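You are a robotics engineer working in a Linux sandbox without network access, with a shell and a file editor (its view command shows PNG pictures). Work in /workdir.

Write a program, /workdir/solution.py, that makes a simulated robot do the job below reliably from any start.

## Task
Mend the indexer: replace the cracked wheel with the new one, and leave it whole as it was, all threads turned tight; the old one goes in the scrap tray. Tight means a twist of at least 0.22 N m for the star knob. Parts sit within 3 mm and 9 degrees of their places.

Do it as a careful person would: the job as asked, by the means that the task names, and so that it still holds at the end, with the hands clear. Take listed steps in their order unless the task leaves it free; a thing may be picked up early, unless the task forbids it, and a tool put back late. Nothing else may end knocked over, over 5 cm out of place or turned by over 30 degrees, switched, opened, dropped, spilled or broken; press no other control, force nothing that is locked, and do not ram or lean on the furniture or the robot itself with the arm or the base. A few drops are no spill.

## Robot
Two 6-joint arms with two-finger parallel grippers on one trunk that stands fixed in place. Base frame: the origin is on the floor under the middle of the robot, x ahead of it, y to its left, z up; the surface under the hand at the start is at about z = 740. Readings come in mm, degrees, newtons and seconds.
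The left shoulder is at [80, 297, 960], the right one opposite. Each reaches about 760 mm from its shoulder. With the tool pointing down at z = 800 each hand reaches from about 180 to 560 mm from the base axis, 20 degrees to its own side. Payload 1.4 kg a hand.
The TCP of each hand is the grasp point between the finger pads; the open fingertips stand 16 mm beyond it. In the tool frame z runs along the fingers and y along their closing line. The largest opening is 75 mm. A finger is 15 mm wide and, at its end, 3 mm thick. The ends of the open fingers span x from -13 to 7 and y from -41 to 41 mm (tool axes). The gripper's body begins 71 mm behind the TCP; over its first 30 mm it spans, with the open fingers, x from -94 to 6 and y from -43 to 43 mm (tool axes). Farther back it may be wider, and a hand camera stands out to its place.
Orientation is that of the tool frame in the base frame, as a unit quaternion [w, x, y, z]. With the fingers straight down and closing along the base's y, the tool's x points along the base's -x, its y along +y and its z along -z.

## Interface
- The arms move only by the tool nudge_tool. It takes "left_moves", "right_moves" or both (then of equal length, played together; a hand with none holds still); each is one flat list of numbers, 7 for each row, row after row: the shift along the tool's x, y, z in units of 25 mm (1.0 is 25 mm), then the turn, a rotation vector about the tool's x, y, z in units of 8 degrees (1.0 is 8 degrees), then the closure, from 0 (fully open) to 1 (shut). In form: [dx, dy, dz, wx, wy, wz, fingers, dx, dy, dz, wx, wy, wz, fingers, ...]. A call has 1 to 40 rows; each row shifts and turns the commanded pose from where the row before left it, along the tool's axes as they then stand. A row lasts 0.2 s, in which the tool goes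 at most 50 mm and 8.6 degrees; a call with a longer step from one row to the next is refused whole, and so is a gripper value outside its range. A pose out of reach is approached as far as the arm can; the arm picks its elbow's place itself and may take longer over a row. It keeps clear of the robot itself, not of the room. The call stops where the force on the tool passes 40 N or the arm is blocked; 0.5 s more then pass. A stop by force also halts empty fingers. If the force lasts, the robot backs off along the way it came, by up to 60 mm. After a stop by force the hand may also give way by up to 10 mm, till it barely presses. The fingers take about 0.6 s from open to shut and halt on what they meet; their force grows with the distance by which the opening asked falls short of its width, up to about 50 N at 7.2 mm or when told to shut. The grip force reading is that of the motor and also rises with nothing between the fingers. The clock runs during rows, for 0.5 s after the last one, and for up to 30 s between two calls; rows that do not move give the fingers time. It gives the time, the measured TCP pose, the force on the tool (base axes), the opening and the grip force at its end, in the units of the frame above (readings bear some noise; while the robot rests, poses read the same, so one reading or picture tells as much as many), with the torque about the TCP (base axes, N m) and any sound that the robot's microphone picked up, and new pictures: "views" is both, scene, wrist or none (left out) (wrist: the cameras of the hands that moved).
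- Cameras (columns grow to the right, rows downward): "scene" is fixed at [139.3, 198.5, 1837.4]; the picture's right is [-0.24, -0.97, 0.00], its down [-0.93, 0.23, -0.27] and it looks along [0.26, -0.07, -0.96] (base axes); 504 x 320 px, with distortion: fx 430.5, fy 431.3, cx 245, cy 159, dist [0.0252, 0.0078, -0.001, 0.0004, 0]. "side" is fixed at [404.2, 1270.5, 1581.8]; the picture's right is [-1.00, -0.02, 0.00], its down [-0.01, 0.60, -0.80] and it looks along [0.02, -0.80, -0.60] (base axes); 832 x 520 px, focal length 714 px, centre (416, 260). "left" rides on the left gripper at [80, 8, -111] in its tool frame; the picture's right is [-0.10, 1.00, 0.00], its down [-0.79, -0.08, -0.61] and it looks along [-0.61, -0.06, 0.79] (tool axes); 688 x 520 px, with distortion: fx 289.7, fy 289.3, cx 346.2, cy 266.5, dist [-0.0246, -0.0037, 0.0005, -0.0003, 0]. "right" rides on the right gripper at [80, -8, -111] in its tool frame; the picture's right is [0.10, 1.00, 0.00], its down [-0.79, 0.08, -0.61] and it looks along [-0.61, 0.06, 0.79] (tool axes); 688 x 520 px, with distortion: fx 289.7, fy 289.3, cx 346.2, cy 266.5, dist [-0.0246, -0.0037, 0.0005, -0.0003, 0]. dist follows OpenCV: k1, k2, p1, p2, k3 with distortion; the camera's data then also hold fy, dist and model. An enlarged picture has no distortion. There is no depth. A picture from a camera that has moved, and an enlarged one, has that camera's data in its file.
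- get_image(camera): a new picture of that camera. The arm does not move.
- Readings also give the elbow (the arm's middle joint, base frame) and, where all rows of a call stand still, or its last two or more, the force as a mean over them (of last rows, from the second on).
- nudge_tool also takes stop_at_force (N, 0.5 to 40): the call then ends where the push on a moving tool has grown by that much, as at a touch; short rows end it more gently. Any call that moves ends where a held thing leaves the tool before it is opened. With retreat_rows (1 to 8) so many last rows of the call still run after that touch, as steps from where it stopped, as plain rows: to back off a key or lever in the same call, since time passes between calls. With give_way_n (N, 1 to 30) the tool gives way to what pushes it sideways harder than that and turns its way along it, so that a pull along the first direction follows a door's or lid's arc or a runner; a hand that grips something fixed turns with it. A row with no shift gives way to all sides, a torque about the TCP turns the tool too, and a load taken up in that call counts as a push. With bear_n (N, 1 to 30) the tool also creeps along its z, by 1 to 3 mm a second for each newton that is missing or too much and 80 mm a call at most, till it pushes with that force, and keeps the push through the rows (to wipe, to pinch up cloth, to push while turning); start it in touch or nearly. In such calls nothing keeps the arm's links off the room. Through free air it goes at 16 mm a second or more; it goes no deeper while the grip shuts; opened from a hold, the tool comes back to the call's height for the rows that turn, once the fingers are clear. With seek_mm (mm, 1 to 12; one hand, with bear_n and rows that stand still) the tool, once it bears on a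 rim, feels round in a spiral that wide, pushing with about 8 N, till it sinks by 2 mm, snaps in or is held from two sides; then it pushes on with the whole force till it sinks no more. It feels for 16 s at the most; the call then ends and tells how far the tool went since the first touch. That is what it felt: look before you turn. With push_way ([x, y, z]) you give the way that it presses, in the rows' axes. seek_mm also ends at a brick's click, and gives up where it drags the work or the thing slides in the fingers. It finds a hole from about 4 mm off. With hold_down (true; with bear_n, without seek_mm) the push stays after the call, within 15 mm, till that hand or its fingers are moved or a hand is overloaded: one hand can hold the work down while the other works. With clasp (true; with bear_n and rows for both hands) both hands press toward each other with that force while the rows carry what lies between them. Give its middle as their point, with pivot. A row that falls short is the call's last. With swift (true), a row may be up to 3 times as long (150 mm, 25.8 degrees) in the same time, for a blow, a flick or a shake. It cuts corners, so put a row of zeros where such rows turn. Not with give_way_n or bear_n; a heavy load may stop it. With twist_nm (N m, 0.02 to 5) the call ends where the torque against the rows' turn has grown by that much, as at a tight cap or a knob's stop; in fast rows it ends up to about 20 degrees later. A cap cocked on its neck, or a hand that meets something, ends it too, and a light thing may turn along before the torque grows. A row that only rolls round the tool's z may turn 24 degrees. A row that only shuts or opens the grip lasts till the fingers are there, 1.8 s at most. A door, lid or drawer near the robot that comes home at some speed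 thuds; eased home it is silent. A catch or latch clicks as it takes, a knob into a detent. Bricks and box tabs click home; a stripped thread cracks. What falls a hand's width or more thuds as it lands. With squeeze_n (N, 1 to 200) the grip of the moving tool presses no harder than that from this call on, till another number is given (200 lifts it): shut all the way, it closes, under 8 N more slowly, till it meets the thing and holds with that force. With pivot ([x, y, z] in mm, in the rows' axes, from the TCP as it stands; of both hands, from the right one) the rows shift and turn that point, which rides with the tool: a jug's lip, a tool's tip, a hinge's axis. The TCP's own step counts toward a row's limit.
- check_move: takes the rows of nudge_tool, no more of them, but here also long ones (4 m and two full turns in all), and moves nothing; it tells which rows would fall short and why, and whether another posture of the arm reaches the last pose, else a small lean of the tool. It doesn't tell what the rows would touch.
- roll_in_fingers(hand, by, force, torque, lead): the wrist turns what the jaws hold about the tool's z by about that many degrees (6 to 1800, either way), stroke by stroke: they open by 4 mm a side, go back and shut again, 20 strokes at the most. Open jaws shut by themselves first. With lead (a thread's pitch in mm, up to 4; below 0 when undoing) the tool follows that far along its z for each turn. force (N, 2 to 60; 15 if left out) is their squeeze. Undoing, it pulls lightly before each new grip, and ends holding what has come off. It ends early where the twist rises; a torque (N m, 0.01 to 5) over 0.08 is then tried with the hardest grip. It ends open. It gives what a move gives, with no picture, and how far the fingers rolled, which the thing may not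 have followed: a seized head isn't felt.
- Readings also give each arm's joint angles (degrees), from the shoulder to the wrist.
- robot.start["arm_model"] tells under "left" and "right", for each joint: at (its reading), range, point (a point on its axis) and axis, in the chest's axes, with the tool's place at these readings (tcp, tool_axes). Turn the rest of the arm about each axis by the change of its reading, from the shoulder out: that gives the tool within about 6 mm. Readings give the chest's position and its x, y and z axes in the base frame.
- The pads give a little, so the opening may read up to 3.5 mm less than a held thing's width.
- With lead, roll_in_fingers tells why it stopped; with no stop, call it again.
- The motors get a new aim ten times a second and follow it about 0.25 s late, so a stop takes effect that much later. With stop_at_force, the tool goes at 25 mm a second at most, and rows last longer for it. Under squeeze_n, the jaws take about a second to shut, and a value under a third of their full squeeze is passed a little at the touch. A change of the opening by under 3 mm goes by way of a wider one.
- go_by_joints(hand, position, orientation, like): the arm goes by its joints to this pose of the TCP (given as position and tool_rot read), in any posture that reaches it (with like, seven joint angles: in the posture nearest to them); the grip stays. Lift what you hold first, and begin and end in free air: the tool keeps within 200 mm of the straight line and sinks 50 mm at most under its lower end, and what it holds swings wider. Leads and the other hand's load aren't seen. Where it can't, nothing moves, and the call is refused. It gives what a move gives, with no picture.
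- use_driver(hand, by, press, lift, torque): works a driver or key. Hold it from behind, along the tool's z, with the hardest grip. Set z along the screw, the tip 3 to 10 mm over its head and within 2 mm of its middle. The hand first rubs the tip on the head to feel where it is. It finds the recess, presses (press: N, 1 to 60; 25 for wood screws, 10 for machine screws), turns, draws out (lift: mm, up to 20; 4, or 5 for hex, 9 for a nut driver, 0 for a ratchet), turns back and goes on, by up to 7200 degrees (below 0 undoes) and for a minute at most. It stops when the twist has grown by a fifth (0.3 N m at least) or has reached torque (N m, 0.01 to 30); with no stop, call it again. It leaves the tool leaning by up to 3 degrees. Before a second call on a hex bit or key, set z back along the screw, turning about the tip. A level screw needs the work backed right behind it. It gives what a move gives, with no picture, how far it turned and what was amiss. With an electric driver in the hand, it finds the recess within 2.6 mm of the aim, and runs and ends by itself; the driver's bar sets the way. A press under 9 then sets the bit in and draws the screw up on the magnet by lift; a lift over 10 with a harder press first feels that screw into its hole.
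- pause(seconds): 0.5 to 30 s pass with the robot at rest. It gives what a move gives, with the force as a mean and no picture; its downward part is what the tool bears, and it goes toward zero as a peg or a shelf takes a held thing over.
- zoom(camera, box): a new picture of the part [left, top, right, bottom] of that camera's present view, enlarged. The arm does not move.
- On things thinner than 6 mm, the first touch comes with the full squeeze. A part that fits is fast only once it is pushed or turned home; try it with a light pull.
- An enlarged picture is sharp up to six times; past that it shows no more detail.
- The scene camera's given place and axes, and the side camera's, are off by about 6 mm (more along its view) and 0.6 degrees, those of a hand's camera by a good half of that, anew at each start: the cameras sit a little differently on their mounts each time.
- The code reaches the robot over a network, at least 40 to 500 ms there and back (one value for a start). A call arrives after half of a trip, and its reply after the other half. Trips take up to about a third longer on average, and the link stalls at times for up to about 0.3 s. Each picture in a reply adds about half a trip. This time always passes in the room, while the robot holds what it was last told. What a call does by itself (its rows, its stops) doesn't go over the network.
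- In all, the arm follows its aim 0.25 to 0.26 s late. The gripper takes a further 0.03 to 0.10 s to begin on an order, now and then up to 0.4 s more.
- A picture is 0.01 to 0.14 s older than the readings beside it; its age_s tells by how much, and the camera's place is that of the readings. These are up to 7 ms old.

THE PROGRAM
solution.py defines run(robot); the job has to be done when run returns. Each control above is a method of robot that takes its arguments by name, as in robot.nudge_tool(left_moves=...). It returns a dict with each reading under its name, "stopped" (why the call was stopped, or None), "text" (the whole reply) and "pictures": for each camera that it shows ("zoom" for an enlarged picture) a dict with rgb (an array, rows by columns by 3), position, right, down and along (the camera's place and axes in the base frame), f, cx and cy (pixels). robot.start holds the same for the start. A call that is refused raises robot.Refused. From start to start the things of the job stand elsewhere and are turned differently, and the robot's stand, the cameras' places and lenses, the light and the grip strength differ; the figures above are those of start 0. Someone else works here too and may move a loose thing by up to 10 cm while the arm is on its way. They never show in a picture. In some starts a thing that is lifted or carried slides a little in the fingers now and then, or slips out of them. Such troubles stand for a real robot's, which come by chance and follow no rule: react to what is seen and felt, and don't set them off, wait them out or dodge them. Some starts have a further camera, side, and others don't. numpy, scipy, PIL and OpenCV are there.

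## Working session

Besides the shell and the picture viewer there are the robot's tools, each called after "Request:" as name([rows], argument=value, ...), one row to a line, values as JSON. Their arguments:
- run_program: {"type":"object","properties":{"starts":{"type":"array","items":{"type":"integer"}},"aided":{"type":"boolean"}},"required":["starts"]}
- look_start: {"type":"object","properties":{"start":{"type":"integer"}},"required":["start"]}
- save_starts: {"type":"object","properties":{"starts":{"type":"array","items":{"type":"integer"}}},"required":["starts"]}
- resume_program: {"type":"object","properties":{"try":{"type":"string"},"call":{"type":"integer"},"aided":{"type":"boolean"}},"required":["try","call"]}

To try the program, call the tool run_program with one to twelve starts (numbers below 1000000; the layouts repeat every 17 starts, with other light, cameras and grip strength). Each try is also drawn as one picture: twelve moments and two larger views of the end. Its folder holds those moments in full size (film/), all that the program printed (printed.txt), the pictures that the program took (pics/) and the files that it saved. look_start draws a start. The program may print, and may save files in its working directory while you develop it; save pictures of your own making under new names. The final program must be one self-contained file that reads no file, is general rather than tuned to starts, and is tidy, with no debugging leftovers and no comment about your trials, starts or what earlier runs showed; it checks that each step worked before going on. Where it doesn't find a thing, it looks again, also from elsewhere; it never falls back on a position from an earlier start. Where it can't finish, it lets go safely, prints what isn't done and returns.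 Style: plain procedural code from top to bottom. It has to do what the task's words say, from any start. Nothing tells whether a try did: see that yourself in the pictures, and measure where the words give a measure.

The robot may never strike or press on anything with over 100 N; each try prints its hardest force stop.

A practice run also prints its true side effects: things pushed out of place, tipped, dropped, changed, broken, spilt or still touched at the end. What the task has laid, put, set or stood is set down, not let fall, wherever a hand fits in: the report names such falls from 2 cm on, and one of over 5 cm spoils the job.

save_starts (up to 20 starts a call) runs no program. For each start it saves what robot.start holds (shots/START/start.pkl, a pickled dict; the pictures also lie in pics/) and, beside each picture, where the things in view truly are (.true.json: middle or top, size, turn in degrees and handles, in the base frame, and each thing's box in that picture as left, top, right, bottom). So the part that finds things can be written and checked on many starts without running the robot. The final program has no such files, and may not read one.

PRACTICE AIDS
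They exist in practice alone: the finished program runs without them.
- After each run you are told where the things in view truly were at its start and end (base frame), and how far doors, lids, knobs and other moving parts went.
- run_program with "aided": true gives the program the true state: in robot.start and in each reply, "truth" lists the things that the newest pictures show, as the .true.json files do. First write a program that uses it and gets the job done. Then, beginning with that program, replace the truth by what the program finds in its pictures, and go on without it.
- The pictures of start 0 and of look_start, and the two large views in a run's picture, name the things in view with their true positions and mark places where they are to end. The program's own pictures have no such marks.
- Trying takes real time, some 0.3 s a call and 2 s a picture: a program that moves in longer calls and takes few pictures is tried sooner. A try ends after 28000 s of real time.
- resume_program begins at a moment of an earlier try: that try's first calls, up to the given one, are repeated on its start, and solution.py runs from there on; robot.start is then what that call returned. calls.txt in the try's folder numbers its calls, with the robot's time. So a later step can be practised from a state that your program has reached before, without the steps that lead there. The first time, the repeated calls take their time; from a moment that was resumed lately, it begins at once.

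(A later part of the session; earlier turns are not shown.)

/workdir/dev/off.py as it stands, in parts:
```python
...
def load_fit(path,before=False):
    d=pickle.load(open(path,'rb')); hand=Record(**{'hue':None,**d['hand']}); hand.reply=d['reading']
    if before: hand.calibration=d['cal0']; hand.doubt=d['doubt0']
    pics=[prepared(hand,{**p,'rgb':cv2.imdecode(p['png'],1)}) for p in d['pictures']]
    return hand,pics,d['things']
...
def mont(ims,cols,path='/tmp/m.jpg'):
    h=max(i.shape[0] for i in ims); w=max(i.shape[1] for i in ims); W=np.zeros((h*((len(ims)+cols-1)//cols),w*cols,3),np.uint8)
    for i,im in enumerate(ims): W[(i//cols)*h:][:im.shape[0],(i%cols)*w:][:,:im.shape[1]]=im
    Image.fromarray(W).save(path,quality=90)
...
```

View /workdir/start0/pics/000_side.png

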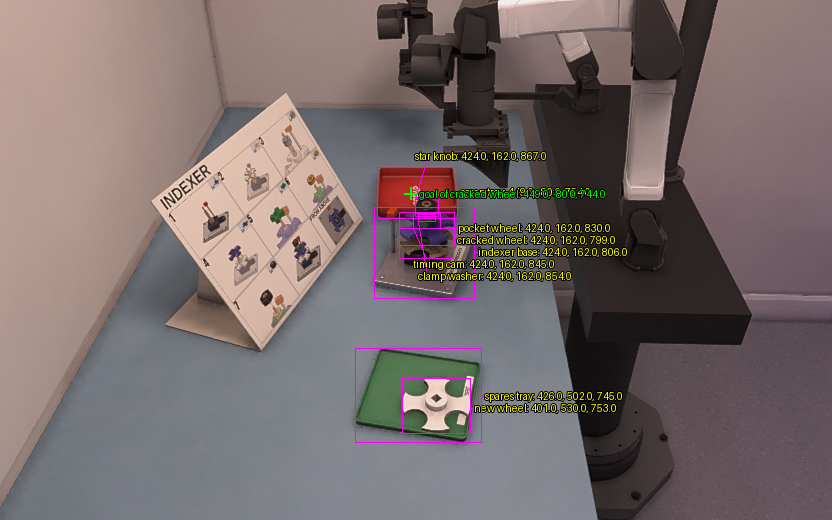

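```bash
cd /workdir && cat dev/e7.py dev/e8.py dev/common.py; ls runs; cat runs/010_start0/printed.txt | head -120; cat shots/0/pics/*scene*.true.json | head -c 5000
```

```text
WID={'star knob':39,'clamp washer':32,'timing cam':48,'pocket wheel':32,'wheel spacer':29,'cracked wheel':32}
TIP={'star knob':5,'clamp washer':2,'timing cam':1,'pocket wheel':9.5,'wheel spacer':3,'cracked wheel':9.5}
def around(part,r): return carry(part.pose if not part.held else _T@part.pose,grid([-r,r],[-r,r],[0,part.shape.height]))
def look_held(L,k,th):
    k.spread=np.array([1.5,1,1.5,2,2,4]); r=k.shape.radius+12
    fit(L,[enlarge(L,carry(tool_pose(L)@k.pose,grid([-r,r],[-r,r],[0,k.shape.height]))),photograph(L)],th); print('held',p6(tool_pose(L)@k.pose),'in tool',k.pose[:3,3])
def park(L,k,th,xy):
    T=tool_pose(L); k.held=True; k.pose=inv(T)@k.pose
    g=raised(T,890-(T@k.pose)[2,3]); move(L,g,step=8,free=False); show('lifted',L,g)
    look_held(L,k,th)
    yaw=yaw_of(g@frame(turn=(0,180,0))); b=np.degrees(np.arctan2(xy[1]-300,xy[0]-60))-50
    g=pointing_down([*xy,g[2,3]],b); h=T[2,3]-(T@k.pose)[2,3]; low=pointing_down([*xy,TABLE+h],b)
    move(L,g,raised(low,12)); look_held(L,k,th)
    move(L,raised(low,-6),step=5,free=False); show('set',L,low); print('bottom',(tool_pose(L)@k.pose)[2,3])
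    send(L,[L.joints]); set_gap(L,WID[k.name]+18); T=tool_pose(L)@k.pose; k.held=False; k.pose=upright(*T[:2,3],TABLE,yaw_of(T)); k.spread=np.array([2,2,0,0,0,4])
    move(L,raised(low,35)); r=k.shape.radius+12
    fit(L,[enlarge(L,around(k,r)),photograph(L)],th); print('parked',p6(k.pose)); k.spread=np.array([.3,.3,0,0,0,1])
    move(L,g)
def run(robot):
    robot=Counted(robot)
    L=make_hand(robot,'left'); base,P=world(robot); g=first_fix(L,base,P); th=[base,*P.values()]
    k=P['star knob']; yaw=yaw_of(base.pose); c=base.pose[:3,3]
    def at(z,yaw): return pointing_down(c+[0,0,z],yaw)
    bearing=np.degrees(np.arctan2(c[1]-300,c[0]-60)); y0=bearing-90; y0+=wrap(yaw-y0,60)
    g=at(160,y0); move(L,g); fit(L,[photograph(L)],th); set_gap(L,56)
    z=118+5+13; move(L,at(z,y0),step=8)
    for i in range(16):
        g=at(z,y0); set_gap(L,0,squeeze_n=30); show(f'grip{i}',L,g)
        z+=.62
        move(L,*[at(z,y0+60*j) for j in (1,2,3)],turn=18,free=False); show('turned',L,at(z,y0+180))
        if i>9:
            z1=tool_pose(L)[2,3]; move(L,raised(tool_pose(L),7),free=False); up=tool_pose(L)[2,3]-z1; print('up',up)
            if up>3: break
            send(L,[L.joints])
        set_gap(L,56)
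        move(L,*[at(z,y0+60*j) for j in (2,1,0)],turn=20)
    T=tool_pose(L); k.pose=upright(*T[:3,3]-[0,0,18],yaw_of(T))
    save_state(robot,'off',L=L,base=base,P=P)
    park(L,k,th,(300,330))
    for n,xy in [('clamp washer',(370,330)),('timing cam',(450,345)),('pocket wheel',(270,450)),('wheel spacer',(530,330)),('cracked wheel',(265,20))]:
        k=P[n]; g=at(k.seat+TIP[n]+13,yaw+(0 if n=='timing cam' else 15)); move(L,at(165,yaw+15),at(155,yaw+15)); set_gap(L,WID[n]+18)
        move(L,raised(g,15),step=12); fit(L,[enlarge(L,carry(base.pose,grid([-45,45],[-45,45],[60,140]))),photograph(L)],th)
        move(L,g,step=6); print(settle(L,g,1.3,1.2)); show(n,L,g); set_gap(L,0,squeeze_n=30); show('shut',L,g)
        park(L,k,th,xy)
    save_state(robot,'bare',L=L,base=base,P=P)
    for y,zz,lean in [(yaw,170,0),(yaw+70,170,0),(yaw+140,170,0),(yaw+180,165,0),(yaw+85,150,25)]:
        move(L,pointing_down(c+[0,0,zz],y,lean)); fit(L,[enlarge(L,carry(base.pose,grid([-25,25],[-25,25],[40,135]))),photograph(L)],th)
    g=pointing_down([330,270,770],0); move(L,at(170,0),raised(g,130),g); fit(L,[photograph(L)],th)
    for gap in (40,0):
        set_gap(L,gap); move(L,raised(g,-25),step=4,free=False); show('touch',L); fit(L,[photograph(L)],th); show('touch',L); move(L,g)
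    move(L,raised(g,150))
def lookout(hand,bearing,radius=320):
    return pointing_down([*(hand.points[0,:2]+radius*heading(bearing)),965],bearing)
def run(robot):
    L=make_hand(robot,'left'); R=make_hand(robot,'right'); T=truth(robot.start)
    if tool_pose(R)[2,3]<950: move(R,raised(tool_pose(R),40))
    travel(R,lookout(R,-10,280))
    for k,b in enumerate((-35,10,50)):
        travel(L,lookout(L,b))
        if k==0: print(calibrate_camera(L),L.calibration[9:])
        snap(f'sv{k}',L,photograph(L),truth=T)
    B=tpose(T['indexer base']); c=B[:3,3]; be=np.degrees(np.arctan2(c[1]-300,c[0]-60))
    g=[g for g in [pointing_down(c+[0,0,195],be-30,lean) for lean in (0,8,16)] if joints_for(L,g) is not None][0]
    travel(L,g); snap('hover',L,photograph(L),truth=T)
    print(calibrate_camera(R),R.calibration[9:]); snap('right',R,photograph(R),truth=T)
def world(robot):
    T=truth(robot.start); base=Record(name='base',shape=BASE,pose=tpose(T['indexer base']),held=False,spread=np.zeros(6))
    P={}
    for n,s,z in [('cracked wheel',WHEEL,50),('wheel spacer',SPACER,69),('pocket wheel',WHEEL,81),('timing cam',CAM,100),('clamp washer',WASHER,110),('star knob',KNOB,118)]:
        P[n]=Record(name=n,shape=s,pose=raised(base.pose,z),held=False,spread=np.array([.3,.3,.3,0,0,1.5]),seat=z)
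    return base,P
def first_fix(L,base,P):
    c=base.pose[:3,3]; yaw=yaw_of(base.pose)
    g=pointing_down(c+[0,0,200],yaw); move(L,raised(tool_pose(L),-20),g)
    print('cam',calibrate_camera(L),L.calibration)
    pic=photograph(L); th=[base,*P.values()]
    best=[]
    tr=grid(np.arange(-7,7.1,.7),np.arange(-7,7.1,.7)); poses=[]
    for a in tr:
        cal=L.calibration.copy(); cal[3:5]+=a; poses.append(in_camera(L,[base],cal)[0])
    e=np.vstack([BASE.edges,WHEEL.edges[96:192]+[0,0,81,0,0,0]]); L.calibration[3:5]+=tr[np.argmax(edge_scores(pic,e,poses,3))]
    fit(L,[pic],th,(6,4,3,2,1.2,.8)); print(L.calibration)
    return g
002_start16
003_start2
004_start0
005_start0
006_start0
006_start13
006_start5
007_start0
007_start5
008_start0
009_start0
010_start0
011_start17
011_start18
011_start19
011_start20
011_start21
011_start22
011_start23
011_start24
011_start25
012_start26
012_start27
012_start28
012_start29
012_start30
012_start31
012_start32
012_start33
fit1 t=4.6 left dT [0. 0. 0. 0. 0. 0.] finge:0.99/71
cam True [ 0.    0.    0.    0.    0.    0.    0.    0.    0.    2.66 -1.61  0.2  -0.13  0.    0.1 ]
fit2 t=4.6 left dT [ 4.28 -2.04 -2.13  0.09  1.   -0.49] base:0.87/117 crack:0.71/61 pocke:0.79/120 timin:0.77/36 clamp:0.60/6 star :0.96/121
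[-0.13  1.54 -1.67  2.44  1.75 -0.63  1.81 -0.77  0.78  2.65 -1.27  0.14 -0.01  0.02  0.17]
fit3 t=8.4 left dT [ 0.83  0.95 -0.38  0.03  0.03  0.08] base:0.79/99 crack:0.72/59 pocke:0.76/110 timin:0.80/39 clamp:0.58/7 star :0.98/124
grip0 13.9 [425.49 162.36 874.  ] [ 1.49  0.36 -2.   -0.08 -0.43 -0.03] F [-1.9, 0.4, 2.4] [-0.06, -0.14, -0.01] gap 39.7 28.0 
turned 17.3 [425.44 165.94 875.49] [ 1.44  3.94 -1.13  0.04 -0.29 -1.43] F [3.2, 1.0, 0.6] [-0.19, -0.46, -0.1] gap 39.7 28.4 
grip1 23.4 [425.67 162.17 875.71] [ 1.67  0.17 -0.91 -0.14 -0.16 -0.35] F [4.6, -1.8, -0.4] [0.0, -0.04, 0.03] gap 39.6 28.0 
turned 26.8 [424.9  164.97 875.84] [ 0.9   2.97 -1.4   0.65 -0.69 -2.08] F [4.5, 0.2, 0.4] [-0.17, -0.39, -0.09] gap 39.6 28.1 
grip2 32.7 [425.52 161.74 876.18] [ 1.52 -0.26 -1.06 -0.28 -0.53 -1.74] F [7.8, -2.9, 0.2] [0.28, 0.38, 0.1] gap 40.0 27.5 
turned 36.2 [425.14 164.96 876.53] [ 1.14  2.96 -1.33  0.21 -0.14 -2.33] F [4.7, -0.2, 0.4] [-0.23, -0.43, -0.09] gap 39.8 27.1 
grip3 42.3 [425.5  161.46 878.01] [ 1.5  -0.54  0.15 -0.24 -0.22 -1.17] F [5.6, -1.9, 0.2] [-0.01, -0.03, 0.04] gap 39.4 26.7 
turned 45.7 [425.18 165.47 877.97] [ 1.18  3.47 -0.51  0.81 -0.71 -2.01] F [4.1, -0.8, 0.0] [-0.11, -0.35, -0.06] gap 39.1 26.3 
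grip4 51.7 [425.31 160.56 877.91] [ 1.31 -1.44 -0.57 -0.14 -0.15 -1.33] F [5.8, -1.2, 0.1] [-0.02, 0.04, 0.06] gap 38.9 27.9 
turned 55.1 [425.28 165.76 878.05] [ 1.28  3.76 -1.05  0.55 -0.75 -2.33] F [3.9, -0.1, -0.5] [-0.23, -0.55, -0.05] gap 38.9 28.4 
grip5 61.0 [425.42 161.05 879.41] [ 1.42 -0.95  0.31 -0.27 -0.55 -1.33] F [7.2, -2.2, 0.4] [0.13, 0.27, 0.07] gap 39.2 28.2 
turned 64.4 [425.2  164.96 879.55] [ 1.2   2.96 -0.17  0.56 -0.76 -1.92] F [4.1, 0.3, -0.1] [-0.1, -0.41, -0.07] gap 39.2 27.7 
grip6 70.5 [425.32 160.95 879.93] [ 1.32 -1.05  0.21 -0.17 -0.31 -1.42] F [6.8, -2.8, 0.4] [-0.05, 0.07, 0.02] gap 39.2 28.0 
turned 74.1 [424.96 164.95 879.64] [ 0.96  2.95 -0.7   0.2  -0.31 -1.75] F [3.3, 0.2, 0.6] [-0.16, -0.45, -0.07] gap 39.3 27.7 
grip7 79.9 [425.31 161.45 879.22] [ 1.31 -0.55 -1.12 -0.26 -0.38 -1.26] F [4.0, -1.1, 0.2] [0.03, -0.03, 0.09] gap 39.4 27.0 
turned 83.3 [425.14 165.16 879.46] [ 1.14  3.16 -1.5   0.21 -0.14 -2.33] F [3.6, 0.1, 0.4] [-0.18, -0.5, -0.1] gap 39.4 28.1 
grip8 89.3 [425.3  160.86 881.24] [ 1.3  -1.14  0.28 -0.14 -0.15 -1.33] F [6.0, -0.4, -0.5] [0.03, 0.06, 0.11] gap 39.9 28.5 
turned 92.8 [425.16 165.65 881.17] [ 1.16  3.65 -0.41  0.34 -0.48 -1.91] F [3.5, -0.2, 0.4] [-0.2, -0.46, -0.1] gap 39.9 28.0 
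grip9 98.9 [425.4  160.77 882.86] [ 1.4  -1.23  1.28 -0.14 -0.16 -0.85] F [5.3, -1.8, 0.1] [0.01, 0.24, 0.07] gap 39.5 28.0 
turned 102.3 [425.17 165.36 883.1 ] [ 1.17  3.36  0.9   0.58 -0.6  -1.92] F [4.9, 0.5, 0.3] [-0.22, -0.4, -0.09] gap 39.5 27.7 
grip10 108.0 [425.3  161.26 881.56] [ 1.3  -0.74 -0.64 -0.06 -0.08 -1.34] F [3.9, -0.8, 0.3] [-0.03, 0.08, 0.01] gap 39.7 27.2 
turned 111.4 [425.16 165.45 881.87] [ 1.16  3.45 -0.95  0.34 -0.48 -1.91] F [4.3, 0.3, -0.4] [-0.22, -0.46, -0.08] gap 39.5 27.4 
up 0.25853359599750547
grip11 119.8 [425.5  161.06 882.86] [ 1.5  -0.94  0.04 -0.07 -0.25 -1.01] F [4.3, -1.4, 0.4] [-0.05, 0.02, 0.05] gap 39.6 28.1 
turned 123.2 [424.95 164.77 882.8 ] [ 0.95  2.77 -0.64  0.38 -0.16 -2.33] F [3.5, -0.1, 0.2] [-0.26, -0.43, -0.11] gap 39.6 27.6 
up 0.5628232384223111
grip12 131.1 [425.12 160.25 883.15] [ 1.12 -1.75 -0.29 -0.25 -0.39 -1.17] F [5.7, -1.0, -0.8] [0.0, 0.07, 0.07] gap 39.0 28.1 
turned 134.6 [425.72 165.97 883.93] [ 1.72  3.97 -0.13  0.71 -0.2  -1.67] F [4.8, 0.3, 0.6] [-0.05, -0.01, -0.05] gap 38.9 27.3 
up 5.3745400587565655
STATE off call 62
lifted 137.3 [425.94 166.91 907.04] [-0.03  0.22 -0.96  0.13 -0.17 -0.51] F [-0.4, 0.6, -2.2] [-0.02, -0.02, 0.06] gap 38.9 27.1 
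fit4 t=137.3 left dT [ 0.01 -0.54 -1.45  0.28  0.7   0.15] base:0.53/90 crack:0.33/33 pocke:0.31/56 timin:0.60/55 clamp:0.39/43 star :0.52/106
held [ 425.76  166.03  888.25 -105.28    1.97] in tool [ 0.69 -0.17 17.32]
fit5 t=145.2 left dT [ 0.01 -0.02  0.03 -0.   -0.    0.01] star :0.56/114
held [299.   332.7  751.78 138.75   1.3 ] in tool [ 0.86 -0.27 17.05]
set 148.3 [302.25 330.62 755.45] [ 2.25  0.62 -1.88  0.62 -0.09  0.05] F [-0.8, 0.9, 6.9] [-0.06, 0.13, -0.07] gap 38.9 27.3 
bottom 738.402157973145
fit6 t=151.8 left dT [-0.95 -0.3  -0.6   0.04  0.13 -0.03] base:0.54/13 star :0.68/179
parked [302.73 331.11 740.   148.96   0.  ]
fit7 t=160.7 left dT [-0.47 -0.42  1.99 -0.28 -0.22 -0.01] base:0.86/165 crack:0.85/138 pocke:0.84/238 timin:0.91/113 clamp:0.89/119
True
clamp washer 168.4 [423.83 161.27 865.61] [-0.17 -0.73  0.61 -0.19 -0.   -0.2 ] F [1.7, -0.7, 1.3] [0.0, 0.02, -0.02] gap 49.8 0.0 
shut 170.1 [423.54 161.36 865.41] [-0.46 -0.64  0.41 -0.19 -0.   -0.2 ] F [1.5, -0.5, 1.2] [-0.03, 0.0, -0.04] gap 30.2 28.8 
lifted 172.3 [422.21 162.66 899.99] [-1.33  1.3  -5.48  0.39  0.9   0.07] F [-0.3, -0.3, -3.5] [0.05, -0.08, 0.01] gap 30.2 29.1 
fit8 t=172.3 left dT [-0.03 -0.48 -0.76  0.03  0.05 -0.05] base:0.88/127 crack:0.75/80 pocke:0.77/147 timin:0.78/100 clamp:0.76/83
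held [ 421.88  162.74  882.94 -104.02    2.27] in tool [ 0.49 -0.02 16.3 ]
fit9 t=177.2 left dT [ 0.04 -0.29  0.1  -0.01 -0.01 -0.  ] clamp:0.76/83 star :0.27/34
held [364.5  329.64 750.15 -59.36   2.79] in tool [ 0.4  -0.15 16.47]
set 180.3 [366.24 328.71 753.03] [-3.76 -1.29 -3.27  0.02  0.81  0.1 ] F [-4.0, -1.3, 4.8] [0.07, 0.03, 0.03] gap 30.2 29.0 
bottom 736.5663279324768
fit10 t=183.9 left dT [ 0.28 -0.57 -0.15  0.   -0.01 -0.14] base:0.60/15 clamp:0.72/104 star :0.74/99
parked [366.98 329.14 740.   -59.47   0.  ]
fit11 t=192.3 left dT [ 0.34  1.31 -0.36 -0.    0.02  0.08] base:0.79/114 crack:0.89/152 pocke:0.86/250 timin:0.80/140 star :0.14/4
True
timing cam 197.9 [424.41 162.57 854.84] [ 0.41  0.57  0.84 -0.02 -0.02 -0.1 ] F [-5.2, 4.5, 0.1] [-0.02, 0.01, -0.02] gap 66.1 0.1 
shut 199.4 [424.61 162.37 854.83] [ 0.61  0.37  0.83 -0.01 -0.02 -0.1 ] F [-2.8, 1.8, -0.1] [0.0, 0.03, 0.03] gap 47.7 26.7 
lifted 201.9 [425.22 163.69 903.58] [ 0.61  1.32 -1.22  0.2   0.31  0.08] F [-0.4, 0.1, -3.0] [-0.02, -0.04, 0.04] gap 47.7 26.1 
fit12 t=201.9 left dT [-0.68 -0.48 -0.11  0.    0.07 -0.09] base:0.89/131 crack:0.79/83 pocke:0.69/184 timin:0.71/108 star :0.33/13
held [ 424.18  162.62  888.13 -103.98    0.73] in tool [-0.69 -0.1  15.34]
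fit13 t=207.8 left dT [ 0.26 -0.52  0.14 -0.01 -0.   -0.  ] base:0.05/3 crack:0.37/18 pocke:0.06/3 timin:0.72/112 clamp:0.17/12 star :0.26/14
held [453.47 344.18 751.59 -43.25   0.93] in tool [-0.86 -0.11 15.69]
set 211.3 [451.9  345.17 752.27] [ 1.9   0.17 -3.07  0.2   0.18 -0.01] F [2.6, 0.5, 5.3] [0.02, 0.0, 0.03] gap 47.7 26.3 
bottom 736.5787395632823
fit14 t=214.8 left dT [ 0.08 -0.12  0.21 -0.   -0.03 -0.01] base:0.04/3 crack:0.27/13 pocke:0.08/4 timin:0.78/138 clamp:0.22/16 star :0.14/14
parked [453.87 344.87 740.   -43.5    0.  ]
fit15 t=223.7 left dT [-0.54 -0.78  0.82 -0.03 -0.05 -0.1 ] base:0.85/146 crack:0.85/127 pocke:0.74/265
True
pocket wheel 227.9 [424.27 162.11 843.54] [ 0.27  0.11  0.04  0.09  0.05 -0.19] F [-6.5, 2.8, -0.6] [-0.01, 0.01, 0.0] gap 50.6 0.1 
shut 229.5 [423.97 162.21 843.76] [-0.03  0.21  0.26  0.17  0.13 -0.27] F [-5.5, 2.4, -0.9] [0.03, 0.04, 0.02] gap 32.7 26.2 
lifted 232.5 [422.01 163.2  907.47] [-1.96  0.99 -4.98  0.24  0.57 -0.01] F [-0.6, 0.6, -3.2] [-0.02, -0.02, 0.0] gap 32.7 26.0 
fit16 t=232.5 left dT [ 0.14  0.61 -0.48  0.05 -0.01  0.11] base:0.85/147 crack:0.68/152 wheel:0.81/71 pocke:0.80/264
held [ 421.82  163.44  884.32 -104.29    0.89] in tool [-0.54 -0.06 22.67]
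fit17 t=238.6 left dT [ 0.   -0.1   0.24 -0.08 -0.03  0.04] base:0.47/15 crack:0.36/8 pocke:0.81/267 star :0.22/47
held [267.25 448.62 749.47 -29.29   0.79] in tool [-0.49 -0.09 22.58]
set 241.7 [268.75 450.49 762.98] [-1.25  0.49  0.3   0.19  0.36  0.13] F [0.4, -1.4, 8.5] [0.24, 0.08, 0.04] gap 32.7 26.3 
bottom 740.3877672044033
fit18 t=245.2 left dT [-0.17 -0.53 -1.16 -0.13  0.09  0.02] base:0.15/5 crack:0.36/10 pocke:0.73/291 star :0.17/30
parked [271.02 449.72 740.   -29.85   0.  ]
fit19 t=255.0 left dT [ 1.18  1.13  2.27 -0.03 -0.24  0.12] base:0.88/156 crack:0.81/254 wheel:0.81/78
True
wheel spacer 258.1 [424.58 161.81 824.68] [ 0.58 -0.19 -0.32  0.05  0.15 -0.06] F [1.0, -0.2, 2.9] [-0.03, 0.06, 0.02] gap 46.6 0.1 
shut 259.9 [424.48 162.5  823.66] [ 0.48  0.5  -1.34  0.05 -0.01 -0.06] F [-1.1, 0.7, 2.2] [-0.03, 0.04, 0.0] gap 27.0 29.5 
lifted 263.3 [424.17 161.68 902.4 ] [-0.31 -0.82 -2.31  0.16  0.32 -0.09] F [-0.5, -0.2, -2.4] [0.01, -0.05, -0.05] gap 27.0 29.0 
fit20 t=263.3 left dT [ 0.67 -0.62 -0.39 -0.05 -0.1  -0.04] base:0.87/132 crack:0.60/139 wheel:0.84/97
held [ 424.64  161.59  886.29 -104.14    1.37] in tool [ 0.49 -0.13 15.73]
fit21 t=268.5 left dT [ 0.2  -0.65  0.97 -0.06 -0.04 -0.06] base:0.51/19 crack:0.28/29 wheel:0.91/106 timin:0.66/61 clamp:0.29/6
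held [527.6  331.85 750.92 -61.13   1.77] in tool [ 0.5  -0.13 15.82]
set 271.7 [529.69 328.56 753.66] [-0.31 -1.44 -2.06  0.05  0.15 -0.08] F [-9.5, 0.3, 3.6] [0.03, -0.03, 0.02] gap 27.0 28.8 
bottom 737.845498613954
fit22 t=275.5 left dT [ 0.48  0.09  0.67 -0.05 -0.11 -0.02] base:0.10/7 crack:0.25/36 wheel:0.26/41 timin:0.71/64 clamp:0.16/5
parked [528.75 325.92 740.   -61.65   0.  ]
fit23 t=284.9 left dT [-0.72 -0.73 -0.83  0.07  0.07 -0.16] base:0.92/150 crack:0.77/252
True
cracked wheel 290.1 [425.06 162.06 813.17] [ 1.06  0.06  0.67 -0.08 -0.13 -0.  ] F [2.5, -2.4, 2.5] [-0.02, 0.04, -0.01] gap 50.2 0.1 
shut 291.7 [425.45 162.15 813.13] [ 1.45  0.15  0.63 -0.16 -0.37 -0.  ] F [1.5, -1.4, 3.3] [-0.01, 0.08, -0.03] gap 32.6 29.7 
lifted 295.7 [425.48 161.99 909.27] [ 0.02 -0.16 -3.5  -0.    0.16 -0.  ] F [-0.2, -0.9, -2.8] [-0.05, -0.04, -0.02] gap 32.6 29.0 
fit24 t=295.7 left dT [-0.64  0.28 -0.81  0.08  0.13 -0.06] base:0.83/139 crack:0.83/272
held [ 424.63  162.64  886.07 -104.45    0.14] in tool [ 0.41 -0.23 22.38]
fit25 t=300.8 left dT [ 0.02  0.15 -0.02  0.01  0.01  0.01] base:0.11/2 crack:0.81/269
held [ 263.66   22.6   750.69 -119.01    0.51] in tool [ 0.31 -0.18 22.45]
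set 303.9 [265.08  20.43 762.41] [ 0.08  0.43  0.03  0.43 -0.02 -0.31] F [-2.7, 4.9, 7.1] [-0.2, -0.01, -0.06] gap 32.6 29.2 
bottom 739.9671807577984
fit26 t=307.4 left dT [-0.46  0.31 -1.65  0.2   0.09 -0.04] base:0.11/2 crack:0.79/313
parked [ 266.03   20.92  740.   -119.04    0.  ]
STATE bare call 184
fit27 t=313.6 left dT [ 1.1  -0.01  2.   -0.14 -0.33  0.03] base:0.90/156 crack:0.29/13 star :0.54/15
fit28 t=318.1 left dT [-0.29 -0.11  1.02 -0.06 -0.06 -0.01] base:0.53/85 crack:0.13/29 wheel:0.38/30 timin:0.38/30
fit29 t=323.1 left dT [-0.76 -0.51 -0.93 -0.07  0.13  0.15] base:0.53/89 pocke:0.21/22 timin:0.45/46 clamp:0.85/63 star :0.64/86
fit30 t=326.9 left dT [ 0.55 -0.52  0.04  0.05  0.02  0.12] base:0.57/104 wheel:0.36/20 pocke:0.34/57 timin:0.44/40 clamp:0.91/30 star :0.54/73
fit31 t=332.8 left dT [-0.58  1.45 -1.64  0.12  0.26  0.11] base:0.84/135 crack:0.05/1 wheel:0.67/53 timin:0.17/10
fit32 t=338.7 left dT [-0.48 -0.61 -0.13 -0.03  0.03  0.01] base:0.35/19 pocke:0.50/15 clamp:0.26/10 star :0.19/25
touch 343.3 [330.64 269.72 751.51]  F [-1.1, -0.3, 9.7] [0.15, 0.14, 0.01] gap 39.7 0.0 
fit33 t=343.3 left dT [-0.24  0.02 -0.04 -0.    0.02  0.02] base:0.22/11 pocke:0.47/9 clamp:0.33/13 star :0.22/29
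touch 343.3 [330.39 269.74 751.47]  F [-1.1, -0.3, 9.7] [0.15, 0.14, 0.01] gap 39.7 0.0 
touch 349.8 [326.32 270.34 751.08]  F [-2.6, 0.0, 9.8] [0.03, 0.02, 0.01] gap 0.0 38.8 
{"time_s": 0.0, "things": [{"name": "indexer base", "centre": [424.0, 162.0, 806.0], "size": [190.0, 150.0, 133.0], "yaw": -104.0, "tilt": 0, "foot_top_z": [740.0, 873.0], "box": [200, 124, 269, 192]}, {"name": "new wheel", "centre": [401.0, 530.0, 753.0], "size": [97.0, 97.0, 19.0], "yaw": -135.0, "tilt": 0, "foot_top_z": [744.0, 763.0], "box": [72, 186, 114, 227]}, {"name": "pocket wheel", "centre": [424.0, 162.0, 830.0], "size": [97.0, 97.0, 19.0], "yaw": -104.0, "tilt": 0, "foot_top_z": [821.0, 840.0], "box": [216, 136, 251, 175]}, {"name": "timing cam", "centre": [424.0, 162.0, 845.0], "size": [48.0, 48.0, 10.0], "yaw": -104.0, "tilt": 0, "foot_top_z": [840.0, 850.0], "box": [221, 150, 241, 163]}, {"name": "clamp washer", "centre": [424.0, 162.0, 854.0], "size": [32.0, 32.0, 8.0], "yaw": -104.0, "tilt": 0, "foot_top_z": [850.0, 858.0]}, {"name": "star knob", "centre": [424.0, 162.0, 867.0], "size": [41.0, 41.0, 19.0], "yaw": -104.0, "tilt": 0, "foot_top_z": [858.0, 877.0], "box": [221, 142, 240, 159]}, {"name": "cracked wheel", "centre": [424.0, 162.0, 799.0], "size": [97.0, 97.0, 19.0], "yaw": -104.0, "tilt": 0, "foot_top_z": [790.0, 809.0], "box": [219, 148, 251, 178]}, {"name": "scrap tray", "top": [449.0, -80.0, 744.0], "size": [160.0, 160.0], "yaw": -88.0}, {"name": "scrap tray", "centre": [449.0, -80.0, 754.0], "size": [170.0, 170.0, 28.0], "yaw": -88.0, "tilt": 0, "foot_top_z": [740.0, 768.0], "box": [278, 94, 359, 171]}, {"name": "spares tray", "centre": [426.0, 502.0, 745.0], "size": [160.0, 170.0, 10.0], "yaw": -100.0, "tilt": 0, "foot_top_z": [740.0, 750.0], "box": [70, 160, 135, 229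]}]}
```

```bash
cd /workdir && python3 - <<'E'
exec(open('dev/off.py').read())
ims=[]
for n in (6,10,14,18,22,26):
    h,p,t=load_fit(f'runs/010_start0/fit{n:03d}.pkl'); ims.append(cv2.resize(p[0]['rgb'],(560,424)))
mont(ims,3)
E
```

```text
(no output)
```

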